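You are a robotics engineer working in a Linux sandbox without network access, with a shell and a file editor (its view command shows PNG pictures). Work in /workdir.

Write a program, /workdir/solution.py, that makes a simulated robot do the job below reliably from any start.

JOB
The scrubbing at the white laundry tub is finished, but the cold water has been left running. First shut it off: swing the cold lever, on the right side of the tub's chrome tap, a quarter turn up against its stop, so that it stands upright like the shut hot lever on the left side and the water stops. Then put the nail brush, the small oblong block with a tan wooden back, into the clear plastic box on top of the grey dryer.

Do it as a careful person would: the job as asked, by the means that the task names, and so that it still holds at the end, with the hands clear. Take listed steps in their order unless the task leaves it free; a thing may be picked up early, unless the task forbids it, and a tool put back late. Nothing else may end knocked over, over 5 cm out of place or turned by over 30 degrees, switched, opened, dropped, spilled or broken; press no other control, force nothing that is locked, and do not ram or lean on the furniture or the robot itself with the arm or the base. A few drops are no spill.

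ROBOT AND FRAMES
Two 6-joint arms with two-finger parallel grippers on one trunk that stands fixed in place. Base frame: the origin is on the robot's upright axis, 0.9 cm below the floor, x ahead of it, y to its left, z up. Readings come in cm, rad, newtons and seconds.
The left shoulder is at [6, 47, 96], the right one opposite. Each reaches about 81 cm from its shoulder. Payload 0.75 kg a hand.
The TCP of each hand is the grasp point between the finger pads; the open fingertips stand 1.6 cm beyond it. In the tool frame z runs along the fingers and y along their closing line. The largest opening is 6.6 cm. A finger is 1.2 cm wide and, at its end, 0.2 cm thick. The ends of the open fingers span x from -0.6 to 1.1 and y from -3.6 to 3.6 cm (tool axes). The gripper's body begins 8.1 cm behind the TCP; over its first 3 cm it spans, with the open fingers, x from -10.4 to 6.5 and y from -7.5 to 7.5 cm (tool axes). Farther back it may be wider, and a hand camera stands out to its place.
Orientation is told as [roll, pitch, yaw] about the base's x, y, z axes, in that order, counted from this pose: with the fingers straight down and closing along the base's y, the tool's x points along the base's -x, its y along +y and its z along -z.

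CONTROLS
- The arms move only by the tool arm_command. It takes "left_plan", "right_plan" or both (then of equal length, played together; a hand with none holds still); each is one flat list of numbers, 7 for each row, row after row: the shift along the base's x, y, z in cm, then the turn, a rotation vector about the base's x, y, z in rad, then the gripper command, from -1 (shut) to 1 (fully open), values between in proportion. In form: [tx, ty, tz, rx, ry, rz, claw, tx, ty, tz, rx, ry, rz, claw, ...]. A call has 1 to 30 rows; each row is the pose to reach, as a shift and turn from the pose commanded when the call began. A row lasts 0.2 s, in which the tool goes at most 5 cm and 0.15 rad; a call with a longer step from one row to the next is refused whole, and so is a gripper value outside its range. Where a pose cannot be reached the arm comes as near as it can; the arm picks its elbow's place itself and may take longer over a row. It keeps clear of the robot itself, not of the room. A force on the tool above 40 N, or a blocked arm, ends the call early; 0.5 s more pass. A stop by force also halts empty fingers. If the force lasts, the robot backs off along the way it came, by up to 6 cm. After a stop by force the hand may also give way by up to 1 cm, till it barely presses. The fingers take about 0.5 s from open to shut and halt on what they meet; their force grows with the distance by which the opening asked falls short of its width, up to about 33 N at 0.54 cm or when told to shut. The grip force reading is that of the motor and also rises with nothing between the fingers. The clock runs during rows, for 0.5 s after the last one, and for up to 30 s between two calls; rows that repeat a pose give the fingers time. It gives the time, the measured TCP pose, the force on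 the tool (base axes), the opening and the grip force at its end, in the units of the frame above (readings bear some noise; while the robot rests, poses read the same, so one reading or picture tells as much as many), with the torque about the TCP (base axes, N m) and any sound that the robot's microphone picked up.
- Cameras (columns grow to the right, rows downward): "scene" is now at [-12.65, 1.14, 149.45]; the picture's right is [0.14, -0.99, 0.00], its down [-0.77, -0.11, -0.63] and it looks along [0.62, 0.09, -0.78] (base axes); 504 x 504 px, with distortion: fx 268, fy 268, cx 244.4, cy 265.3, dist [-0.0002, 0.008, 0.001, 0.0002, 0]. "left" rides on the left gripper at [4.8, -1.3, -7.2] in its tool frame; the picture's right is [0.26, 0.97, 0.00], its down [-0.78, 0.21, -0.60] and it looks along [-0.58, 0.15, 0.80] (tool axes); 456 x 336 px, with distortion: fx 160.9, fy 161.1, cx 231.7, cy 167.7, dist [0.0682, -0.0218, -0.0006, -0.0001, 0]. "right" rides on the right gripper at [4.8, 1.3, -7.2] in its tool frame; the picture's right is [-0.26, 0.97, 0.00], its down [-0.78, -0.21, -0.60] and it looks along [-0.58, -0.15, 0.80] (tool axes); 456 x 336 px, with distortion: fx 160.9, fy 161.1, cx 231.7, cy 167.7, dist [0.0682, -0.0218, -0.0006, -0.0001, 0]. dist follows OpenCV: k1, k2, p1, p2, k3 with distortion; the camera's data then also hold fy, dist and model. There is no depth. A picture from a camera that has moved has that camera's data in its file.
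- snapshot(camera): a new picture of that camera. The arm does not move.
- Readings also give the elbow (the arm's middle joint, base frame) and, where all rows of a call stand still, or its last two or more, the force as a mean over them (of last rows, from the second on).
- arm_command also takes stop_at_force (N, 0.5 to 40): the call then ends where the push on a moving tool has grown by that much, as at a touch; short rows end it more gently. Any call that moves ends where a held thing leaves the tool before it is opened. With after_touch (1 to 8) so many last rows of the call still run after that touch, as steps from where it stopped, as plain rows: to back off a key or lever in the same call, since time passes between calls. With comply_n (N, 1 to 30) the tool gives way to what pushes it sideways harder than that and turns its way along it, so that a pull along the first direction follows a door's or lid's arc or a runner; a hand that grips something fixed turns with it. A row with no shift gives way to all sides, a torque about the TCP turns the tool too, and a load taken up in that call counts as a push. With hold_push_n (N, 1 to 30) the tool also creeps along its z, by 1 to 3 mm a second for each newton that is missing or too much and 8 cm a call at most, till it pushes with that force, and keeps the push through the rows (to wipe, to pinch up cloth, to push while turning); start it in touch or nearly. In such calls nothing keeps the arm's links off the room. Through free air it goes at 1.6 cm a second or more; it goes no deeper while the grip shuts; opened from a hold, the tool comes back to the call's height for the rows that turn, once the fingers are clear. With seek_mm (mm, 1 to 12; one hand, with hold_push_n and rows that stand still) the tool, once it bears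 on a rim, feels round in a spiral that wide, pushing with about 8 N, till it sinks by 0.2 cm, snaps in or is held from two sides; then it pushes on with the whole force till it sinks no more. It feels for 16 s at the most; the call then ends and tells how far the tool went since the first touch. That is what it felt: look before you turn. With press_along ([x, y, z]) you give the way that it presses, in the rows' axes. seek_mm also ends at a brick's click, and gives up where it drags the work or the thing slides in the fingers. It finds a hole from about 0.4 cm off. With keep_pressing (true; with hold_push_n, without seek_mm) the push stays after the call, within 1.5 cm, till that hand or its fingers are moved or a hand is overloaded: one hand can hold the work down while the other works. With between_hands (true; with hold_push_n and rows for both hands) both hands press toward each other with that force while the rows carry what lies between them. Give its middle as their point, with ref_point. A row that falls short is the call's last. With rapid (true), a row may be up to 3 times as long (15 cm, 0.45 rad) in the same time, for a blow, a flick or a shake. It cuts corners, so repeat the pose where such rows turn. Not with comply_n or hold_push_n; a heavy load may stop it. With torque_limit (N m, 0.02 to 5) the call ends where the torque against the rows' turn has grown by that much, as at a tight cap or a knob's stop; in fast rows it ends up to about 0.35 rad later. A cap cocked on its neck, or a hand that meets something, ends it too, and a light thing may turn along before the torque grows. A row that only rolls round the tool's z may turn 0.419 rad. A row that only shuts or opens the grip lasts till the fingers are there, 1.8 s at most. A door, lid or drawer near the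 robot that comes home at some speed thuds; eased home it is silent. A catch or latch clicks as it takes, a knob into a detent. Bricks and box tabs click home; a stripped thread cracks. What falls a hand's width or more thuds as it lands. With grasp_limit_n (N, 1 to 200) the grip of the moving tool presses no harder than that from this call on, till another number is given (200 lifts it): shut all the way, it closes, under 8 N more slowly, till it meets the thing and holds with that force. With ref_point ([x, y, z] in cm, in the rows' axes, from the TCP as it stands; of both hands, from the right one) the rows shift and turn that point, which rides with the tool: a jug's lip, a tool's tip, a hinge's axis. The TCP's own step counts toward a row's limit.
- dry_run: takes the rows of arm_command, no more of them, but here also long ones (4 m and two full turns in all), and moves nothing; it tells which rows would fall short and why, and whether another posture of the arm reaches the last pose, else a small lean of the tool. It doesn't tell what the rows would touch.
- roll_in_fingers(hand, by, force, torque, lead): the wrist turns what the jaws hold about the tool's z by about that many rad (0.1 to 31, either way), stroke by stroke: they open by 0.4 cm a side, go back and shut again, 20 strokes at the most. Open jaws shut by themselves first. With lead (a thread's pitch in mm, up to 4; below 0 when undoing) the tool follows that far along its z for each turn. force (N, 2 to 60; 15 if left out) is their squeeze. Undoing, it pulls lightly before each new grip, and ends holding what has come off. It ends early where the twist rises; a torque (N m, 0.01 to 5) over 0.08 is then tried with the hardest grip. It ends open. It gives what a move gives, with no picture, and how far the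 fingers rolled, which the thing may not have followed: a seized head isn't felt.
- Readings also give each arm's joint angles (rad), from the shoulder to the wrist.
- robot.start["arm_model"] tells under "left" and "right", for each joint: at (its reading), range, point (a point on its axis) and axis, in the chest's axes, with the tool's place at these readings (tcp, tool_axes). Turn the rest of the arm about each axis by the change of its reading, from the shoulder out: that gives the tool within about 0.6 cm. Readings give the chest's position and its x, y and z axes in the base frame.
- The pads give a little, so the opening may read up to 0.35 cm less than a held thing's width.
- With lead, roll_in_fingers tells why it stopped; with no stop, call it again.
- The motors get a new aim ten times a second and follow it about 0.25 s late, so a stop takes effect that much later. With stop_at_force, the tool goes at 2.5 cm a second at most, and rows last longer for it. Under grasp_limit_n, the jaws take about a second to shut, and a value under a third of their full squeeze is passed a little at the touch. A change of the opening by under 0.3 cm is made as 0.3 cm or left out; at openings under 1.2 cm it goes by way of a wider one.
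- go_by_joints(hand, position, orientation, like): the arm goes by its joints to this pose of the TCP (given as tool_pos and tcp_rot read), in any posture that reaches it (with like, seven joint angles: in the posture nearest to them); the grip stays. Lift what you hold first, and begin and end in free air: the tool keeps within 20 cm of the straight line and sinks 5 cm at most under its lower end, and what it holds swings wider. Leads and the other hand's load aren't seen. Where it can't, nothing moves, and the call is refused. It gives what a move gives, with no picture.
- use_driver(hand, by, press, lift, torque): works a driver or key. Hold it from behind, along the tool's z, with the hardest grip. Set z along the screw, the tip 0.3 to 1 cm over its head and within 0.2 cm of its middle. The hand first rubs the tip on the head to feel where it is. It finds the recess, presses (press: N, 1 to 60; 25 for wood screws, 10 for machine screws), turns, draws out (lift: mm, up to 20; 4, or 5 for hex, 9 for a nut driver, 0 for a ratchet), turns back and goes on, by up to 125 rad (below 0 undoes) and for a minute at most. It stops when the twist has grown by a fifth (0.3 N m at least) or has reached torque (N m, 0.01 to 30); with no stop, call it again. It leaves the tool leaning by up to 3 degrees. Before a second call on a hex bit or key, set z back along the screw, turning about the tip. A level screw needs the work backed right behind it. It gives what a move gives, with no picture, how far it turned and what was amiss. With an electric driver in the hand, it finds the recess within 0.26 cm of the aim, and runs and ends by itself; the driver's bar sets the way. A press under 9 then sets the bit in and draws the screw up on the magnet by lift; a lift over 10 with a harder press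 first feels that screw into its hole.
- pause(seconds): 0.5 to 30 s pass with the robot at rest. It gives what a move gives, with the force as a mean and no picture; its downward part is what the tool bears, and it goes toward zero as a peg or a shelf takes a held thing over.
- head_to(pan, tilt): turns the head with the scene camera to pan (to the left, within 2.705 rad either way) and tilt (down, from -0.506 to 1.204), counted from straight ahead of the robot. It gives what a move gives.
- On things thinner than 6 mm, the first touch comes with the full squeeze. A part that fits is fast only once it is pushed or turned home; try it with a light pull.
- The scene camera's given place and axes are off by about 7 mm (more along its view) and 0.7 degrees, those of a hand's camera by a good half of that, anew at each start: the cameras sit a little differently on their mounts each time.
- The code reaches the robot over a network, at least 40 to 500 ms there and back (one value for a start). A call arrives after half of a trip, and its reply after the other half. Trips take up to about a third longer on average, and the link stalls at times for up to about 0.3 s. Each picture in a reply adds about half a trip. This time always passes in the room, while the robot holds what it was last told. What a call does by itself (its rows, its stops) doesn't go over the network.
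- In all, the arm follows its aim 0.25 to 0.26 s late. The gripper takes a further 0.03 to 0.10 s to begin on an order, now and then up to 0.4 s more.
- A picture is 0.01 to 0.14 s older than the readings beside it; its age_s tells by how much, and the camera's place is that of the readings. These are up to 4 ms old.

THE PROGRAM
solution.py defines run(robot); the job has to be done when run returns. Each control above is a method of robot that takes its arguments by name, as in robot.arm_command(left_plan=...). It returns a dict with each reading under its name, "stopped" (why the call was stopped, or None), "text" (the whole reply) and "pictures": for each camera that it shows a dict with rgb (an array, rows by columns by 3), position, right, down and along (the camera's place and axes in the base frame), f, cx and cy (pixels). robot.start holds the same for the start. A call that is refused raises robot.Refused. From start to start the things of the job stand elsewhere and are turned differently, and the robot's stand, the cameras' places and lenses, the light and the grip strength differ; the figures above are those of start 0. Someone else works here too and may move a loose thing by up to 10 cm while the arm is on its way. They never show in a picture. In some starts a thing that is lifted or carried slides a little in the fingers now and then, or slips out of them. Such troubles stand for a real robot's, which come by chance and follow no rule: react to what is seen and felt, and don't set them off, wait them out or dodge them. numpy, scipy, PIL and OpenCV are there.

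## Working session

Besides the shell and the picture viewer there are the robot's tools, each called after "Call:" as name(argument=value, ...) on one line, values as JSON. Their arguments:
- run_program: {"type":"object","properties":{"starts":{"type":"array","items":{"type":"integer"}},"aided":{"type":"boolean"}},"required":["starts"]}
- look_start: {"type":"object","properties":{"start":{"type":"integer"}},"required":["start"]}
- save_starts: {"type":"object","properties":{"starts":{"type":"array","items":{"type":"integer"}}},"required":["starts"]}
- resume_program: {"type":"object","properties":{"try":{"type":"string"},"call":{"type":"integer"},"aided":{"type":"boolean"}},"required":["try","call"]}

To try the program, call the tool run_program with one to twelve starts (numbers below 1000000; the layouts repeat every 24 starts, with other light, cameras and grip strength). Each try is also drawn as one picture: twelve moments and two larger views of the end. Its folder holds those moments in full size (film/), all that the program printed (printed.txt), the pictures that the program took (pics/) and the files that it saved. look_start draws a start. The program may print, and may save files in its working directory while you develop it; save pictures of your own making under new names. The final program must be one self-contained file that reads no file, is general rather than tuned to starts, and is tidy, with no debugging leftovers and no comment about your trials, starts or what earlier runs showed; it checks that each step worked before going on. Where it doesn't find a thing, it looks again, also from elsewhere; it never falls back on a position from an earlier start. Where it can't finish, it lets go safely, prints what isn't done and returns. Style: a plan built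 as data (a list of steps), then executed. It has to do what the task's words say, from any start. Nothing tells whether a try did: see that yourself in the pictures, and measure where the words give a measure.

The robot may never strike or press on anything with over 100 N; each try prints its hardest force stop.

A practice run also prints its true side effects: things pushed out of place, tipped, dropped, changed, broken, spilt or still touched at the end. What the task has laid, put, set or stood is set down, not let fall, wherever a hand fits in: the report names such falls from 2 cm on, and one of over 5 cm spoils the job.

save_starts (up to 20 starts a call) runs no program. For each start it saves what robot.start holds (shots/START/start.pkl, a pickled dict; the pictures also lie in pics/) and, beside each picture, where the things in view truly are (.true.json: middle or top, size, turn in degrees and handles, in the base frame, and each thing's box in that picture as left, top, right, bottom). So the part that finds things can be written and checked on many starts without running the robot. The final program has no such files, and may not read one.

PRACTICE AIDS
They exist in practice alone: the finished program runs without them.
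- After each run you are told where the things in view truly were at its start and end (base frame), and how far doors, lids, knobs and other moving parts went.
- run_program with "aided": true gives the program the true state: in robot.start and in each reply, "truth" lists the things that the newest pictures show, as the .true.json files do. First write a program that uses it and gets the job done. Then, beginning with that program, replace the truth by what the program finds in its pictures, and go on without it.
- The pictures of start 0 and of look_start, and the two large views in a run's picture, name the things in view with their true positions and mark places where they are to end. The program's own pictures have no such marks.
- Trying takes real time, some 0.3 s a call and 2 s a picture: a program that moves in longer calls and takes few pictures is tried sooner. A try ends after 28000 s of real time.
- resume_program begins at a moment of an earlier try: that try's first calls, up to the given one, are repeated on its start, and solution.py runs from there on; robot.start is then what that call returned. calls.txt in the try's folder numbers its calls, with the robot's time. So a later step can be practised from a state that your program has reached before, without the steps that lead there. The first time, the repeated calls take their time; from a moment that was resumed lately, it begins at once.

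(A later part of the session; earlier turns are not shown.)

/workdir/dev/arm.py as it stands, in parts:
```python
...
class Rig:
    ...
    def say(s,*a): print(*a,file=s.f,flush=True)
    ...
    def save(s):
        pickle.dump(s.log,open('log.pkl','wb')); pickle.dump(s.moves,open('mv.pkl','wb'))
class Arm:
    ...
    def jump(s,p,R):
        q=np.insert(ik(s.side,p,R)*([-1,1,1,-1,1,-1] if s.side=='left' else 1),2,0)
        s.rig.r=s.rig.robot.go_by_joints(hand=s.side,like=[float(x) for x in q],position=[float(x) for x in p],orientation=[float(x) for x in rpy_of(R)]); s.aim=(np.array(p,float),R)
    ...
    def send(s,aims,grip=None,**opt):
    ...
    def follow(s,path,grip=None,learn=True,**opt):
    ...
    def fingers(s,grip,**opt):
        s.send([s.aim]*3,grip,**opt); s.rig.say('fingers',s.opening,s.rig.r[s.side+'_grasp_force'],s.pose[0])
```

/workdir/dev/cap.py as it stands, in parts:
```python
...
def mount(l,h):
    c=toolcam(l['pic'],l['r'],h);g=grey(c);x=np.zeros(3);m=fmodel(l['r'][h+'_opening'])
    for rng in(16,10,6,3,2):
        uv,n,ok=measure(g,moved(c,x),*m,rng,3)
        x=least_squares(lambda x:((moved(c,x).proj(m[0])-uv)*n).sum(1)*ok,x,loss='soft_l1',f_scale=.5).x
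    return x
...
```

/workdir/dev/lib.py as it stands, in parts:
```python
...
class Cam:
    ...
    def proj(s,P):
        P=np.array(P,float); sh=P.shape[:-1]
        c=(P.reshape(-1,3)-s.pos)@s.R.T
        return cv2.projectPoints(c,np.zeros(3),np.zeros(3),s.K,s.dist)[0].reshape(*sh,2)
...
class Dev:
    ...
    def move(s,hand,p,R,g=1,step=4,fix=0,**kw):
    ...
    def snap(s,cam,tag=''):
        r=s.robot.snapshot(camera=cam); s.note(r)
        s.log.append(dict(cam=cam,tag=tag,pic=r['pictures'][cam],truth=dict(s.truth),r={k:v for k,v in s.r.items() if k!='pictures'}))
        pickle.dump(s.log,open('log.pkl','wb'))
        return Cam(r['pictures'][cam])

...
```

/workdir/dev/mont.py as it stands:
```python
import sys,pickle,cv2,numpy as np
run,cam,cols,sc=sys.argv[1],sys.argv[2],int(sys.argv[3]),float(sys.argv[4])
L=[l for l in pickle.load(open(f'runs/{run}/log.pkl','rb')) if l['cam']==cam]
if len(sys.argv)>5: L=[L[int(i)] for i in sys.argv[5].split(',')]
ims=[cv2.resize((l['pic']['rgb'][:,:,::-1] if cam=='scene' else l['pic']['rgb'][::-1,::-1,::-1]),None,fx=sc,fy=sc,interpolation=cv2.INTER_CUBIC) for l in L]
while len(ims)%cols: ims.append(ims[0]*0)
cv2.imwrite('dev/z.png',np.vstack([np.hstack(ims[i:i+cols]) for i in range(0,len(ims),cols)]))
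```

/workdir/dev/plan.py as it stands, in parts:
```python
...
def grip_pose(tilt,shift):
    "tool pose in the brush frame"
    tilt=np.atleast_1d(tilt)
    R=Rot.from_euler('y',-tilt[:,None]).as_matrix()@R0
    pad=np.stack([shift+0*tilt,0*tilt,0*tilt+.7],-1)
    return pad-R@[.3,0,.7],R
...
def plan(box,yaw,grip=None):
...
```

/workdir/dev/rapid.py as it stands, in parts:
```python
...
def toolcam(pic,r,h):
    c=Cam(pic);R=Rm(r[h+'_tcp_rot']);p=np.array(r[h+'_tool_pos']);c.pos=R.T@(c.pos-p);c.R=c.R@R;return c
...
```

View /workdir/dev/z.png

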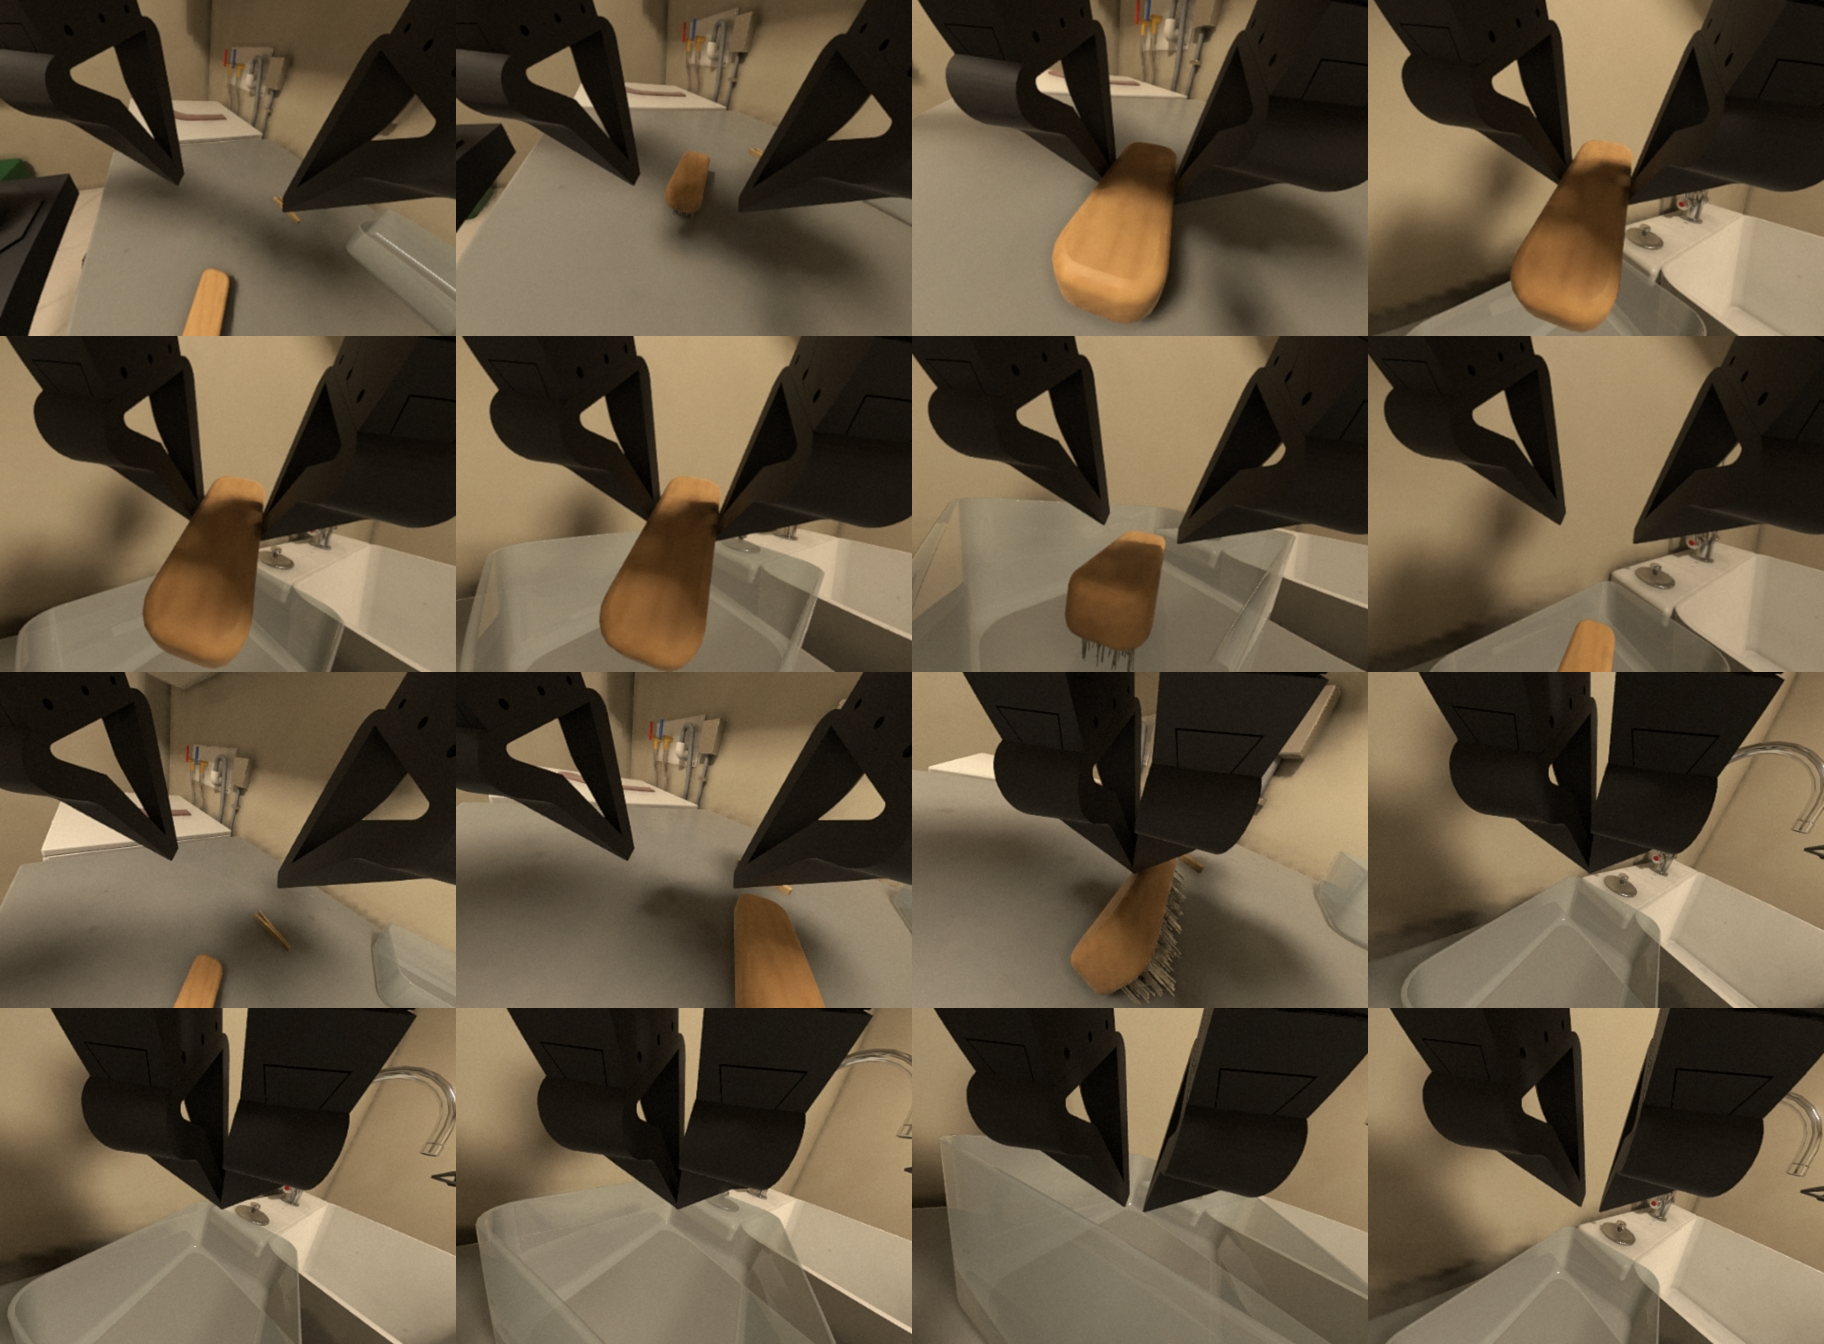

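```bash
cd /workdir; python3 -c "
import pickle
for run in ('009_start10',):
  print([(i,l['tag']) for i,l in enumerate([l for l in pickle.load(open(f'runs/{run}/log.pkl','rb')) if l['cam']=='right'])])
"; python3 dev/mont.py 009_start10 right 4 1 2,3,4,5,6,8,10,12,13,-3,-2,-1; cat runs/009_start10/dbg.txt | head -40 | cut -c1-170; grep -n "move\|up" runs/010_start2/solution.py
```

```text
[(0, 'start'), (1, 'fingers'), (2, 'tap'), (3, 'tap'), (4, 'tap'), (5, 'tap'), (6, 'tap'), (7, 'before'), (8, 'under'), (9, 'swing'), (10, 'swing'), (11, 'swing'), (12, 'swing'), (13, 'swing'), (14, 'swing'), (15, 'swing'), (16, 'swing'), (17, 'after'), (18, 'after')]
r [ 66.58 -47.93  95.37] err [-0.01  0.01  0.03] e [ -5   2  10 -18   1  12] F [-16.0, 2.1, 2.8] op 0.0 t 12.8
r [ 71.64 -45.03  95.37] err [-0.07  0.18 -0.27] e [-3  7 15  2 -8 -7] F [-16.6, 1.0, 2.9] op 0.0 t 14.9
r [ 73.72 -41.07  93.37] err [ 0.11 -0.09  0.03] e [-3  9 12  2 -4 -5] F [-18.7, -0.3, 3.9] op 0.0 t 17.0
r [ 70.78 -38.01  96.37] err [-0.16 -0.04 -0.46] e [-3 46  4  1  2 -5] F [17.7, 0.2, -7.2] op 0.0 t 19.1
r [ 68.78 -37.97  93.37] err [-0.1  -0.03  0.09] e [ -2   4  11   9   6 -14] F [5.0, 0.4, 4.2] op 0.0 t 21.1
r [ 65.76 -38.91  90.37] err [ 0.1  -0.03  0.14] e [-1  5  4 -8  4 -1] F [4.5, 0.6, 4.2] op 0.0 t 23.2
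r [ 66.84 -34.93  88.47] err [ 0.12 -0.22 -0.02] e [ -7   8   8 -10  -3   5] F [-9.0, -1.8, 4.4] op 0.0 t 24.7
r [ 71.57 -33.72  88.47] err [-0.38  0.05 -0.44] e [ -4   3  25   9   5 -10] F [-19.3, -4.0, 4.1] op 0.0 t 27.3
r [ 71.57 -33.72  88.47] err [-0.03  0.06 -0.63] e [ 0 13 20 -4 10  4] F [-21.1, -2.5, 4.1] op 0.0 t 28.6
r [ 71.57 -33.72  88.47] err [-0.1   0.06 -0.44] e [  0  53   5 -11   7   8] F [18.9, 2.1, -10.9] op 0.0 t 29.9
r [ 71.85 -33.73  92.81] err [-0.06 -0.09 -1.03] e [ 0 67 22 -3 10  5] F [0.9, 0.1, -15.6] op 0.0 t 32.5
   tip [-5.07 -1.79  1.44] ang 74 true 61.6 []
r [ 73.11 -33.76  94.43] err [-0.07 -0.05 -0.46] e [ 0 16 24 -6 12  5] F [-22.6, -2.7, -0.4] op 0.0 t 35.2
   tip [-3.81 -1.76  3.7 ] ang 46 true 42.6 []
r [ 74.99 -33.8   95.25] err [-0.05  0.2   0.26] e [ 3  9 21 -2  4 -2] F [-24.3, -2.9, 2.0] op 0.0 t 37.9
   tip [-1.91 -1.5   5.32] ang 20 true 23.9 []
r [ 77.14 -33.85  95.14] err [-0.01  0.65  1.09] e [ 8  4 12 -5  0 -4] F [-22.2, -0.4, 6.8] op 0.0 t 40.5
   tip [ 0.27 -1.04  6.12] ang -2 true 8.3 []
[-26.8, -1.2, 4.1]
   tip [ 0.63 -0.91  6.14] ang -6 true 5.9 []
[-28.2, -0.8, 6.3]
   tip [ 0.97 -0.74  6.11] ang -9 true 3.0 []
[-31.9, -0.3, 5.9]
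   tip [ 1.26 -0.65  6.12] ang -12 true -0.0 []
STOP stopped in row 2 (right hand): the force on the tool passed its limit at 47 N (the readings are from after the stop); the commanded pose is now the measured one
[7.6, 0.9, -0.4]
   tip [ 1.34 -0.2   6.09] ang -12 true -0.0 []
r [ 70.8  -37.01  96.37] err [ 0.28 -0.1   2.64] e [ -5  25 -16 -27  -3  27] F [19.5, 0.6, -5.9] op 0.0 t 50.4
r [ 71.64 -45.03  98.37] err [ 0.17 -0.07  3.  ] e [ -2 -21  -2 -20   5  25] F [-16.6, 3.4, 1.6] op 0.0 t 52.7
r [ 46. -58. 106.] err [ 0.48 -0.08  2.63] e [  4   5 -39 -17   7  49] F [12.2, -7.0, -0.9] op 0.0 t 56.5
[-0.76 -0.    0.03  0.07 -0.46  0.6   0.38  1.36] {'wall': np.float64(0.42172917601173054), 'hand': np.float64(0.278611822432485), 'reach': np.float64(57.91646546314286),
l [ 39.65  23.39 105.26] err [ 0.35  0.24 -0.08] e [ 22  -2  20 -25 -22  21] F [-10.2, 12.1, -6.9] op 6.61 t 63.6
l [39.65 23.39 97.26] err [ 0.12 -0.2  -0.29] e [ 21  -1   5 -22 -16  21] F [0.2, -0.1, 4.5] op 6.61 t 65.9
l [39.65 23.39 92.26] err [-0.09 -0.08 -0.04] e [ 17   1   4 -22 -12  25] F [1.1, -1.3, 6.3] op 6.61 t 67.9
l [44.65 30.79 87.26] err [ 0.35  0.51 -0.08] e [ 12   6  -2 -24 -11  21] F [1.2, -2.6, 6.0] op 6.61 t 71.8
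l [44.65 30.79 87.26] err [ 0.01 -0.07 -0.15] e [ 21  43  -4 -27 -12  36] F [11.1, -5.7, -4.2] op 6.61 t 73.0
fingers 3.5 32.8 [44.65 30.72 87.11]
l [44.65 30.79 96.26] err [-0.34 -0.57  0.07] e [ 16  40  16 -22 -18  23] F [0.6, -1.1, -8.4] op 3.5 t 77.7
l [ 70.3   16.43 100.  ] err [-0.19 -0.43 -0.7 ] e [   1   86 -137   30   87  -37] F [-21.9, 8.0, -3.9] op 3.5 t 83.4
l [70.3  16.43 97.  ] err [-0.25 -0.36 -0.67] e [  1 101 -83  23  63 -23] F [37.2, -13.7, -0.1] op 3.5 t 85.5
8:    Lf=Arm(G,'left'); up=np.array([0,0,1.])
15:        g,Rg=c+Rz(y)@gp[0]-deep*up,Rz(y)@gR[0]
17:        Lf.jump(g+7*up,Rg); Lf.move(g+5*up,Rg,grip=1); G.snap('left','brush')
19:        Lf.move(g,Rg,step=1); Lf.fingers(-1,grasp_limit_n=force); G.snap('left','held'); o=Lf.opening
21:        ok=Lf.move(g+9*up,Rg,step=2); G.snap('left','held')
23:        if ok: Lf.move(g+.2*up,Rg,step=1.5)
24:        Lf.fingers(1); Lf.move(g+7*up,Rg); G.snap('left','brush')
```

View /workdir/dev/z.png

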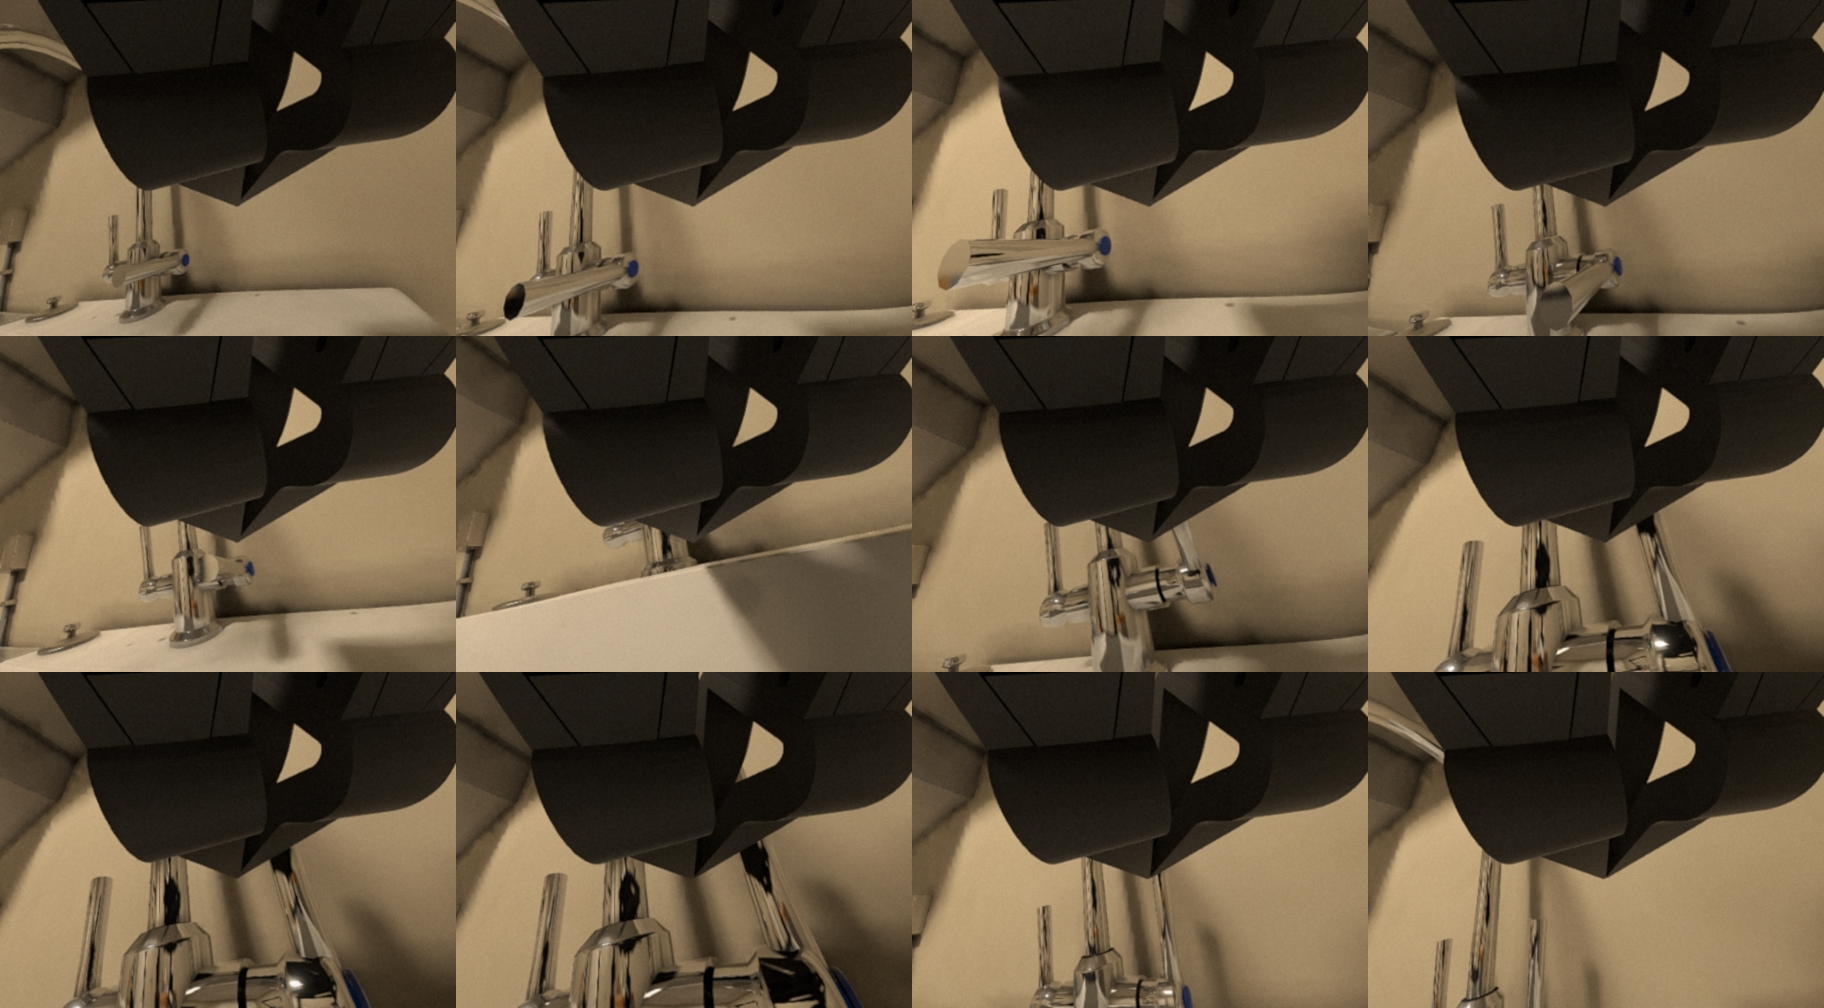

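```bash
cd /workdir; cat > solution.py <<'EOF'
import sys; sys.path.insert(0,'/workdir/dev')
from plan import *
from cap import *
def run(robot):
    G=Rig(robot)
    try: job(robot,G)
    finally: G.save()
def blue2(c,near,rad):
    f=cv2.GaussianBlur(c.rgb.astype(np.float32),(0,0),.7); f=f/(f.reshape(-1,3).mean(0)/f.mean())
    vv,uu=np.indices(f.shape[:2])
    b=(f[...,2]-1.3*f[...,0])*(np.hypot(uu-near[0],vv-near[1])<rad)
    v,u=np.unravel_index(cv2.GaussianBlur(b,(0,0),1.2).argmax(),b.shape)
    n,lab=cv2.connectedComponents((b>.3*b[v,u]).astype(np.uint8)); m=lab==lab[v,u]; vv,uu=np.nonzero(m); w=b[m]
    return np.array([uu@w,vv@w])/w.sum(),b[v,u],m.sum()
def job(robot,G):
    Lf=Arm(G,'left'); A=Arm(G,'right')
    Lf.jump([22,66,113],Rm([0,0,.6])); A.jump([46,-58,106],Rm([0,-1.4,.3]))
    robot.head_to(pan=0.0,tilt=0.72)
    G.snap('scene','room'); G.snap('right','fingers'); mt=mount(G.log[-1],'right'); G.snap('left','fingers')
    t=G.truth['cold tap']; P=np.array(t['pivot']); yaw=np.arcsin(t['axis'][0]); Y=Rz(yaw)
    R=Y@Rm([0,-1.33,.5]); TIP=np.array([-.11,0,1.6]); C0=C=P+Y@[0,-3.2,0]
    def pose(off,R=R): return (C+Y@off-R@TIP,R)
    A.grip=-1; V=[]
    for off in [(-10,-13,4),(-3,-12,3),(-3,-6,3),(-6,-5,5),(-9,-4,2.5)]:
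        A.move(*pose(off)); w=G.snap('right','tap'); l=G.log[-1]
        c=toolcam(l['pic'],l['r'],'right'); uv,pk,ar=blue2(c,w.proj(C),50); c.pos+=mt; p,Rr=A.pose
        if pk>15: V.append((p,Rr@c.pos,Rr@c.ray(uv)))
        def res(x):
            D=Rot.from_rotvec(x[3:]).as_matrix(); return np.array([np.cross(x[:3]-p-D@o,D@d) for p,o,d in V])
        x=least_squares(lambda x:np.r_[res(x).ravel()/.1,x[3:]/.05,(x[:3]-C0)/1.5],np.r_[C,0,0,0]).x; C=x[:3]
        G.say('CAP',pk,ar,Y.T@(C-P),np.degrees(x[3:]),np.linalg.norm(res(x),axis=1))
    y=2.0
    A.move(*pose((-11,-3,0)));
    A.move(*pose((-10,.7,-2.0)))
    A.move(*pose((-5.0,y,-2.0)),step=1,learn=False)
    def at(a):
        f=1-a/1.6; r=5.2-.5*f; d=.6-1.0*f
        return pose([-r*np.sin(a)-d*np.cos(a),y,r*np.cos(a)-d*np.sin(a)],Y@Rm([0,-1.33-.15*f,.5]))
    def tell(pic):
        if pic: G.snap('right','swing')
        d=Y.T@(A.pose[0]+A.pose[1]@TIP-C)
        G.say('TIP',d,'F',G.r['right_wrist_force'],'true',G.truth['cold tap']['now'] if pic else '')
    angs=np.radians(np.linspace(90,0,21)); tell(0)
    for k in range(4):
        ok=A.follow([(at(a)[0]+Y@[0,-.5*np.cos(a),1.0*np.sin(a)],at(a)[1]) for a in angs[1+5*k:6+5*k]],learn=False); tell(k==3)
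        if not ok: break
    for k in range(6 if ok else 0):
        ok=A.send([(A.aim[0]+Y@[.4,-.25,-.1],A.aim[1])]*2); tell(1)
        if not ok: break
    A.send([(A.aim[0]+Y@[-2*k,-1.5*k,0],A.aim[1]) for k in(1,2,3)])
    A.jump(*pose((-6,-10,5.5))); A.fingers(1); G.snap('right','after')
    A.move(*pose((-4,-13,5))); G.snap('right','after')
    A.jump([46,-58,106],Rm([0,-1.4,.3])); G.snap('scene','after')
    def box():
        t=G.truth['food tub']; return np.array([*t['centre'][:2],t['foot_top_z'][0]]),np.radians(t['yaw']+90)
    v,x,p,Rp,info=plan(*box()); G.say(x,info)
    gp,gR=grip_pose(x[6],x[7]); up=np.array([0,0,1.])
    def grasp():
        t=G.truth['nail brush']; c=np.array(t['centre']); y=np.radians(t['yaw']); h=np.arctan2(*(c-SH('left'))[1::-1])
        if np.cos(y-h)<0: y+=np.pi
        return c+Rz(y)@gp[0]-.2*up,Rz(y)@gR[0]
    for tries in range(3):
        g,Rg=grasp(); Lf.jump(g-15*Rg[:,2],Rg); G.snap('left','brush')
        for h in (8,4):
            Lf.move(g-h*Rg[:,2],Rg); G.snap('left','brush')
            if np.linalg.norm(grasp()[0]-g)>.5: break
        else: break
        Lf.move(g-15*Rg[:,2],Rg)
    Lf.move(g,Rg,step=1); G.snap('left','atbrush')
    Lf.fingers(-1); G.snap('left','held')
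    if Lf.move(g+9*up,Rg,step=2) and Lf.opening>2:
        G.snap('scene','lifted')
        v,x,p,Rp,info=plan(*box(),(gp,gR)); back=SH('left')-p; back[2]=0; back/=np.linalg.norm(back); side=np.cross(back,up)
        for off in (12*back+4*side,6*back+3*side,0):
            v,x,p,Rp,info=plan(*box(),(gp,gR))
            ok=Lf.move(p+(8.5-info['drop'])*up+off,Rp,step=2.5); G.snap('left','overbox')
            if not ok: break
        G.snap('scene','overbox')
        if ok:
            v,x,p,Rp,info=plan(*box(),(gp,gR)); G.say(x,info); Lf.move(p+(8.5-info['drop'])*up,Rp,step=2.5)
            Lf.move(p,Rp,step=1); G.snap('left','inbox')
            Lf.fingers((Lf.opening+1.1)/3.3-1); G.snap('left','released')
            Lf.move(p+9*up,Rp,step=1.5); G.snap('left','done')
    Lf.jump([22,66,113],Rm([0,0,.6])); G.snap('scene','done')
EOF
```

```text
(no output)
```

Call:
run_program(starts=[24,25,26,27,28,29,30,31,32,33,34,35], aided=true)

```text
start 24: the program ran to its end; ended at 85 s after 70 calls; force stops 1, the hardest at 40 N; side effects: none; picture: runs/011_start24/film.png
truly, at the start (base frame, cm): cold tap middle [74.3, -23.5, 91.4], turned to 85.0 degrees (shut 0.0, open 85.0); nail brush middle [29.1, 23.0, 86.9], turned -131.0 degrees; food tub middle [51.6, 33.0, 88.2], turned 123.0 degrees
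truly, at the end (base frame, cm): cold tap middle [76.3, -23.6, 93.3], turned to -0.0 degrees (shut 0.0, open 85.0); nail brush middle [52.0, 33.2, 87.3], turned 32.0 degrees; food tub middle [51.6, 33.0, 88.2], turned 123.0 degrees; tumble dryer water tank middle [30.1, 67.4, 77.1], slid to 0.0 (shut 0.0, open 20.0); clothes peg middle [41.5, 47.4, 85.7], turned -91.0 degrees; tumble dryer program dial middle [21.5, 49.2, 77.9], turned to 0.0 degrees (shut 0.0, open 315.0)
truly, parts that move: cold tap turns from 0 (shut) to 85 (open) degrees: 85 at the start, -0 to 85 on the way, -0 at the end; tumble dryer water tank slides from 0 (shut) to 200 (open) mm: 0 at the start, 0 to 0 on the way, 0 at the end; tumble dryer program dial turns from 0 (shut) to 315 (open) degrees: 0 at the start, 0 to 0 on the way, 0 at the end; tap spout turns from 0 (shut) to 60 (open) degrees: 0 at the start, 0 to 0 on the way, -0 at the end; hot tap turns from 0 (shut) to 85 (open) degrees: 0 at the start, 0 to 0 on the way, 0 at the end

start 25: the program ran to its end; ended at 77 s after 53 calls; force stops 1, the hardest at 40 N; side effects: nail brush was let fall 5 cm into its place; picture: runs/011_start25/film.png
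truly, at the start (base frame, cm): cold tap middle [75.2, -32.0, 91.8], turned to 85.0 degrees (shut 0.0, open 85.0); nail brush middle [50.5, 22.6, 87.3], turned 113.0 degrees; food tub middle [74.8, 20.2, 88.6], turned -136.0 degrees; tumble dryer start button middle [26.7, 18.6, 76.7], slid to -0.0 (shut 0.0, open 0.2); tap spout middle [70.1, -25.2, 113.6], turned to 0.0 degrees (shut 0.0, open 60.0)
truly, at the end (base frame, cm): cold tap middle [77.3, -32.2, 93.7], turned to -0.0 degrees (shut 0.0, open 85.0); nail brush middle [49.5, 17.1, 87.4], turned 115.0 degrees; food tub middle [74.8, 20.2, 88.6], turned -136.0 degrees; tumble dryer water tank middle [38.2, 62.0, 77.5], slid to 0.0 (shut 0.0, open 20.0); tumble dryer program dial middle [28.3, 44.5, 78.3], turned to 0.0 degrees (shut 0.0, open 315.0); tap spout middle [70.1, -25.2, 113.6], turned to 0.0 degrees (shut 0.0, open 60.0)
truly, parts that move: cold tap turns from 0 (shut) to 85 (open) degrees: 85 at the start, -0 to 85 on the way, -0 at the end; tumble dryer start button slides from 0 (shut) to 2 (open) mm: -0 at the start, -0 to -0 on the way, -0 at the end; tap spout turns from 0 (shut) to 60 (open) degrees: 0 at the start, 0 to 0 on the way, 0 at the end; tumble dryer water tank slides from 0 (shut) to 200 (open) mm: 0 at the start, 0 to 0 on the way, 0 at the end; tumble dryer program dial turns from 0 (shut) to 315 (open) degrees: 0 at the start, 0 to 0 on the way, 0 at the end; hot tap turns from 0 (shut) to 85 (open) degrees: 0 at the start, 0 to 0 on the way, 0 at the end

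start 26: the program ran to its end; ended at 70 s after 68 calls; force stops 1, the hardest at 40 N; side effects: none; picture: runs/011_start26/film.png
truly, at the start (base frame, cm): cold tap middle [79.7, -44.3, 91.8], turned to 85.0 degrees (shut 0.0, open 85.0); nail brush middle [30.4, 16.2, 87.3], turned 160.0 degrees; food tub middle [45.1, 4.9, 88.6], turned -173.0 degrees; tumble dryer water tank middle [32.7, 45.2, 77.5], slid to 0.0 (shut 0.0, open 20.0); clothes peg middle [44.6, 26.0, 86.1], turned -89.0 degrees; tumble dryer program dial middle [24.7, 26.7, 78.3], turned to 0.0 degrees (shut 0.0, open 315.0); washing machine start button middle [26.9, 65.8, 76.7], slid to -0.0 (shut 0.0, open 0.2)
truly, at the end (base frame, cm): cold tap middle [79.7, -44.3, 91.9], turned to 84.0 degrees (shut 0.0, open 85.0); nail brush middle [45.1, 4.6, 87.7], turned 96.0 degrees; food tub middle [45.1, 4.9, 88.6], turned -173.0 degrees; tap spout middle [73.8, -38.0, 113.6], turned to 0.0 degrees (shut 0.0, open 60.0); tumble dryer water tank middle [32.7, 45.2, 77.5], slid to 0.0 (shut 0.0, open 20.0)
truly, parts that move: cold tap turns from 0 (shut) to 85 (open) degrees: 85 at the start, 84 to 85 on the way, 84 at the end; tumble dryer water tank slides from 0 (shut) to 200 (open) mm: 0 at the start, 0 to 0 on the way, 0 at the end; tumble dryer program dial turns from 0 (shut) to 315 (open) degrees: 0 at the start, 0 to 0 on the way, 0 at the end; washing machine start button slides from 0 (shut) to 2 (open) mm: -0 at the start, -0 to -0 on the way, -0 at the end; washing machine program dial turns from 0 (shut) to 315 (open) degrees: 0 at the start, 0 to 0 on the way, 0 at the end; tap spout turns from 0 (shut) to 60 (open) degrees: 0 at the start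, 0 to 0 on the way, 0 at the end; hot tap turns from 0 (shut) to 85 (open) degrees: 0 at the start, 0 to 0 on the way, 0 at the end; tumble dryer power button slides from 0 (shut) to 2 (open) mm: -0 at the start, -0 to -0 on the way, -0 at the end

start 27: the program ran to its end; ended at 69 s after 64 calls; force stops 1, the hardest at 60 N; side effects: none; picture: runs/011_start27/film.png
truly, at the start (base frame, cm): cold tap middle [75.9, -39.9, 91.1], turned to 85.0 degrees (shut 0.0, open 85.0); nail brush middle [36.8, 36.8, 86.6], turned 175.0 degrees; food tub middle [56.0, 23.8, 87.9], turned -32.0 degrees; tumble dryer program dial middle [31.1, 38.0, 77.6], turned to 0.0 degrees (shut 0.0, open 315.0)
truly, at the end (base frame, cm): cold tap middle [77.9, -40.1, 93.0], turned to -0.0 degrees (shut 0.0, open 85.0); nail brush middle [55.9, 23.9, 87.0], turned -121.0 degrees; food tub middle [56.0, 23.8, 87.9], turned -32.0 degrees; tap spout middle [71.0, -32.9, 112.9], turned to 0.0 degrees (shut 0.0, open 60.0); tumble dryer water tank middle [41.5, 55.2, 76.8], slid to 0.0 (shut 0.0, open 20.0)
truly, parts that move: cold tap turns from 0 (shut) to 85 (open) degrees: 85 at the start, -0 to 85 on the way, -0 at the end; tumble dryer program dial turns from 0 (shut) to 315 (open) degrees: 0 at the start, 0 to 0 on the way, 0 at the end; tumble dryer water tank slides from 0 (shut) to 200 (open) mm: 0 at the start, 0 to 0 on the way, 0 at the end; tap spout turns from 0 (shut) to 60 (open) degrees: 0 at the start, 0 to 0 on the way, 0 at the end; hot tap turns from 0 (shut) to 85 (open) degrees: 0 at the start, 0 to 0 on the way, 0 at the end; tumble dryer power button slides from 0 (shut) to 2 (open) mm: -0 at the start, -0 to -0 on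 the way, -0 at the end; tumble dryer door turns from 0 (shut) to 130 (open) degrees: 0 at the start, 0 to 0 on the way, 0 at the end

start 28: the program ran to its end; ended at 103 s after 72 calls; force stops 3, the hardest at 40 N; side effects: suede brush was dropped, not set down; nail brush was let fall 9 cm into its place; picture: runs/011_start28/film.png
truly, at the start (base frame, cm): cold tap middle [74.0, -21.7, 90.3], turned to 85.0 degrees (shut 0.0, open 85.0); nail brush middle [40.0, 42.2, 85.8], turned 37.0 degrees; food tub middle [68.5, 26.0, 87.1], turned 18.0 degrees
truly, at the end (base frame, cm): cold tap middle [76.1, -21.7, 92.2], turned to -0.0 degrees (shut 0.0, open 85.0); nail brush middle [69.2, 27.1, 86.2], turned -105.0 degrees; food tub middle [68.6, 26.0, 87.1], turned 18.0 degrees; tumble dryer water tank middle [28.5, 68.5, 76.0], slid to 0.0 (shut 0.0, open 20.0); tumble dryer program dial middle [20.2, 50.2, 76.8], turned to 0.0 degrees (shut 0.0, open 315.0)
truly, parts that move: cold tap turns from 0 (shut) to 85 (open) degrees: 85 at the start, -0 to 85 on the way, -0 at the end; tumble dryer water tank slides from 0 (shut) to 200 (open) mm: 0 at the start, 0 to 0 on the way, 0 at the end; tumble dryer program dial turns from 0 (shut) to 315 (open) degrees: 0 at the start, 0 to 0 on the way, 0 at the end; tap spout turns from 0 (shut) to 60 (open) degrees: 0 at the start, 0 to 0 on the way, 0 at the end; hot tap turns from 0 (shut) to 85 (open) degrees: 0 at the start, 0 to 0 on the way, 0 at the end

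start 29: the program ran to its end; ended at 70 s after 66 calls; force stops 1, the hardest at 44 N; side effects: none; picture: runs/011_start29/film.png
truly, at the start (base frame, cm): cold tap middle [76.5, -30.6, 91.9], turned to 85.0 degrees (shut 0.0, open 85.0); nail brush middle [30.4, 27.2, 87.4], turned -16.0 degrees; food tub middle [56.9, 21.5, 88.7], turned 50.0 degrees; clothes peg middle [45.8, 33.5, 86.2], turned -93.0 degrees
truly, at the end (base frame, cm): cold tap middle [78.5, -30.7, 93.8], turned to -0.0 degrees (shut 0.0, open 85.0); nail brush middle [57.3, 21.3, 87.8], turned -40.0 degrees; food tub middle [56.9, 21.5, 88.7], turned 50.0 degrees; tumble dryer water tank middle [35.6, 61.9, 77.6], slid to 0.0 (shut 0.0, open 20.0); tumble dryer program dial middle [26.4, 44.0, 78.4], turned to 0.0 degrees (shut 0.0, open 315.0); tap spout middle [71.1, -23.9, 113.7], turned to 0.0 degrees (shut 0.0, open 60.0)
truly, parts that move: cold tap turns from 0 (shut) to 85 (open) degrees: 85 at the start, -0 to 85 on the way, -0 at the end; tumble dryer water tank slides from 0 (shut) to 200 (open) mm: 0 at the start, 0 to 0 on the way, 0 at the end; tumble dryer program dial turns from 0 (shut) to 315 (open) degrees: 0 at the start, 0 to 0 on the way, 0 at the end; tap spout turns from 0 (shut) to 60 (open) degrees: 0 at the start, 0 to 0 on the way, 0 at the end; hot tap turns from 0 (shut) to 85 (open) degrees: 0 at the start, 0 to 0 on the way, 0 at the end; tumble dryer start button slides from 0 (shut) to 2 (open) mm: -0 at the start, -0 to -0 on the way, -0 at the end

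start 30: the program ran to its end; ended at 43 s after 41 calls; force stops 1, the hardest at 40 N; side effects: none; picture: runs/011_start30/film.png
truly, at the start (base frame, cm): cold tap middle [79.0, -34.1, 91.3], turned to 85.0 degrees (shut 0.0, open 85.0); nail brush middle [45.5, 18.5, 86.8], turned 165.0 degrees; food tub middle [67.3, 16.6, 88.1], turned -105.0 degrees; clothes peg middle [52.1, 32.2, 85.5], turned -90.0 degrees
truly, at the end (base frame, cm): cold tap middle [79.0, -34.1, 91.3], turned to 84.1 degrees (shut 0.0, open 85.0); nail brush middle [45.6, 19.6, 86.8], turned 178.0 degrees; food tub middle [67.3, 16.6, 88.1], turned -105.0 degrees; tumble dryer water tank middle [33.0, 55.9, 76.9], slid to 0.0 (shut 0.0, open 20.0); tap spout middle [73.2, -27.7, 113.1], turned to 0.0 degrees (shut 0.0, open 60.0); tumble dryer program dial middle [24.8, 37.5, 77.7], turned to 0.0 degrees (shut 0.0, open 315.0)
truly, parts that move: cold tap turns from 0 (shut) to 85 (open) degrees: 85 at the start, 84.1 to 85 on the way, 84.1 at the end; tumble dryer water tank slides from 0 (shut) to 200 (open) mm: 0 at the start, 0 to 0 on the way, 0 at the end; tumble dryer program dial turns from 0 (shut) to 315 (open) degrees: 0 at the start, 0 to 0 on the way, 0 at the end; tap spout turns from 0 (shut) to 60 (open) degrees: 0 at the start, 0 to 0 on the way, 0 at the end; hot tap turns from 0 (shut) to 85 (open) degrees: 0 at the start, 0 to 0 on the way, 0 at the end

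start 31: the program ran to its end; ended at 68 s after 71 calls; force stops 1, the hardest at 62 N; side effects: none; picture: runs/011_start31/film.png
truly, at the start (base frame, cm): cold tap middle [74.4, -35.6, 90.7], turned to 85.0 degrees (shut 0.0, open 85.0); nail brush middle [38.5, 13.7, 86.2], turned 144.0 degrees; food tub middle [67.0, 13.6, 87.5], turned 119.0 degrees
truly, at the end (base frame, cm): cold tap middle [76.4, -35.8, 92.6], turned to -0.0 degrees (shut 0.0, open 85.0); nail brush middle [65.7, 12.5, 86.6], turned 173.0 degrees; food tub middle [67.0, 13.6, 87.5], turned 119.0 degrees; tap spout middle [69.4, -28.7, 112.5], turned to 0.0 degrees (shut 0.0, open 60.0); tumble dryer water tank middle [38.7, 58.9, 76.3], slid to 0.0 (shut 0.0, open 20.0); tumble dryer program dial middle [28.5, 41.6, 77.1], turned to 0.0 degrees (shut 0.0, open 315.0)
truly, parts that move: cold tap turns from 0 (shut) to 85 (open) degrees: 85 at the start, -0 to 85 on the way, -0 at the end; tumble dryer water tank slides from 0 (shut) to 200 (open) mm: 0 at the start, 0 to 0 on the way, 0 at the end; tumble dryer program dial turns from 0 (shut) to 315 (open) degrees: 0 at the start, 0 to 0 on the way, 0 at the end; tap spout turns from 0 (shut) to 60 (open) degrees: 0 at the start, 0 to 0 on the way, 0 at the end; hot tap turns from 0 (shut) to 85 (open) degrees: 0 at the start, 0 to 0 on the way, 0 at the end

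start 32: the program ran to its end; ended at 90 s after 78 calls; force stops 1, the hardest at 56 N; side effects: none; picture: runs/011_start32/film.png
truly, at the start (base frame, cm): cold tap middle [76.2, -33.2, 90.7], turned to 85.0 degrees (shut 0.0, open 85.0); nail brush middle [32.6, 16.7, 86.2], turned 75.0 degrees; food tub middle [55.0, 17.1, 87.5], turned 136.0 degrees; clothes peg middle [44.0, 36.3, 85.0], turned -95.0 degrees
truly, at the end (base frame, cm): cold tap middle [78.2, -33.4, 92.6], turned to -0.0 degrees (shut 0.0, open 85.0); nail brush middle [55.3, 16.7, 86.6], turned -134.0 degrees; food tub middle [55.6, 17.6, 87.5], turned 134.0 degrees; tumble dryer water tank middle [38.9, 60.7, 76.4], slid to 0.0 (shut 0.0, open 20.0); tap spout middle [71.1, -26.4, 112.5], turned to -0.0 degrees (shut 0.0, open 60.0); tumble dryer program dial middle [29.0, 43.2, 77.2], turned to 0.0 degrees (shut 0.0, open 315.0)
truly, parts that move: cold tap turns from 0 (shut) to 85 (open) degrees: 85 at the start, -0 to 85 on the way, -0 at the end; tumble dryer water tank slides from 0 (shut) to 200 (open) mm: 0 at the start, 0 to 0 on the way, 0 at the end; tumble dryer program dial turns from 0 (shut) to 315 (open) degrees: 0 at the start, 0 to 0 on the way, 0 at the end; tap spout turns from 0 (shut) to 60 (open) degrees: 0 at the start, 0 to 0 on the way, -0 at the end; hot tap turns from 0 (shut) to 85 (open) degrees: 0 at the start, 0 to 0 on the way, 0 at the end

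start 33: the program ran to its end; ended at 62 s after 62 calls; force stops 1, the hardest at 40 N; side effects: none; picture: runs/011_start33/film.png
truly, at the start (base frame, cm): cold tap middle [74.9, -29.7, 90.3], turned to 85.0 degrees (shut 0.0, open 85.0); nail brush middle [33.3, 25.1, 85.8], turned 95.0 degrees; food tub middle [54.2, 22.5, 87.1], turned 25.0 degrees
truly, at the end (base frame, cm): cold tap middle [76.9, -29.7, 92.2], turned to -0.0 degrees (shut 0.0, open 85.0); nail brush middle [54.1, 22.5, 86.2], turned 116.0 degrees; food tub middle [54.2, 22.5, 87.1], turned 25.0 degrees; tumble dryer water tank middle [32.8, 62.3, 75.9], slid to 0.0 (shut 0.0, open 20.0); clothes peg middle [44.0, 48.7, 84.5], turned -92.0 degrees; tumble dryer program dial middle [23.9, 44.3, 76.7], turned to 0.0 degrees (shut 0.0, open 315.0); tap spout middle [69.4, -23.1, 112.1], turned to -0.0 degrees (shut 0.0, open 60.0)
truly, parts that move: cold tap turns from 0 (shut) to 85 (open) degrees: 85 at the start, -0 to 85 on the way, -0 at the end; tumble dryer water tank slides from 0 (shut) to 200 (open) mm: 0 at the start, 0 to 0 on the way, 0 at the end; tumble dryer program dial turns from 0 (shut) to 315 (open) degrees: 0 at the start, 0 to 0 on the way, 0 at the end; tap spout turns from 0 (shut) to 60 (open) degrees: 0 at the start, 0 to 0 on the way, -0 at the end; hot tap turns from 0 (shut) to 85 (open) degrees: 0 at the start, 0 to 0 on the way, 0 at the end

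start 34: the program ran to its end; ended at 73 s after 68 calls; force stops 1, the hardest at 73 N; side effects: none; picture: runs/011_start34/film.png
truly, at the start (base frame, cm): cold tap middle [76.2, -33.7, 91.3], turned to 85.0 degrees (shut 0.0, open 85.0); nail brush middle [38.8, 22.3, 86.8], turned 52.0 degrees; food tub middle [70.1, 16.3, 88.1], turned -175.0 degrees; tap spout middle [70.6, -27.2, 113.1], turned to 0.0 degrees (shut 0.0, open 60.0); hot tap middle [78.5, -21.0, 93.1], turned to 0.0 degrees (shut 0.0, open 85.0)
truly, at the end (base frame, cm): cold tap middle [78.3, -33.7, 93.1], turned to -0.0 degrees (shut 0.0, open 85.0); nail brush middle [69.8, 16.3, 87.2], turned -63.0 degrees; food tub middle [70.1, 16.3, 88.1], turned -175.0 degrees; tumble dryer water tank middle [32.4, 57.4, 76.9], slid to 0.0 (shut 0.0, open 20.0); tap spout middle [70.6, -27.2, 113.1], turned to -0.0 degrees (shut 0.0, open 60.0); tumble dryer program dial middle [23.8, 39.3, 77.7], turned to 0.0 degrees (shut 0.0, open 315.0)
truly, parts that move: cold tap turns from 0 (shut) to 85 (open) degrees: 85 at the start, -0 to 85 on the way, -0 at the end; tap spout turns from 0 (shut) to 60 (open) degrees: 0 at the start, 0 to 0 on the way, -0 at the end; hot tap turns from 0 (shut) to 85 (open) degrees: 0 at the start, 0 to 0 on the way, 0 at the end; tumble dryer water tank slides from 0 (shut) to 200 (open) mm: 0 at the start, 0 to 0 on the way, 0 at the end; tumble dryer program dial turns from 0 (shut) to 315 (open) degrees: 0 at the start, 0 to 0 on the way, 0 at the end

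start 35: the program ran to its end; ended at 79 s after 72 calls; force stops 0; side effects: none; picture: runs/011_start35/film.png
truly, at the start (base frame, cm): cold tap middle [75.5, -27.7, 90.9], turned to 85.0 degrees (shut 0.0, open 85.0); nail brush middle [28.8, 27.7, 86.3], turned -74.0 degrees; food tub middle [50.0, 25.2, 87.6], turned 32.0 degrees; tap spout middle [70.0, -21.1, 112.7], turned to 0.0 degrees (shut 0.0, open 60.0); clothes peg middle [39.9, 40.4, 85.1], turned -93.0 degrees
truly, at the end (base frame, cm): cold tap middle [77.5, -27.8, 92.7], turned to 0.1 degrees (shut 0.0, open 85.0); nail brush middle [50.2, 25.0, 86.7], turned -57.0 degrees; food tub middle [50.0, 25.2, 87.6], turned 32.0 degrees; tumble dryer water tank middle [34.2, 64.5, 76.5], slid to 0.0 (shut 0.0, open 20.0); tumble dryer program dial middle [25.1, 46.6, 77.3], turned to 0.0 degrees (shut 0.0, open 315.0); clothes peg middle [39.9, 40.4, 85.1], turned -93.0 degrees; tap spout middle [70.0, -21.1, 112.7], turned to 0.0 degrees (shut 0.0, open 60.0)
truly, parts that move: cold tap turns from 0 (shut) to 85 (open) degrees: 85 at the start, -0 to 85 on the way, 0.1 at the end; tap spout turns from 0 (shut) to 60 (open) degrees: 0 at the start, 0 to 0 on the way, 0 at the end; tumble dryer water tank slides from 0 (shut) to 200 (open) mm: 0 at the start, 0 to 0 on the way, 0 at the end; tumble dryer program dial turns from 0 (shut) to 315 (open) degrees: 0 at the start, 0 to 0 on the way, 0 at the end; hot tap turns from 0 (shut) to 85 (open) degrees: 0 at the start, 0 to 0 on the way, 0 at the end
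```

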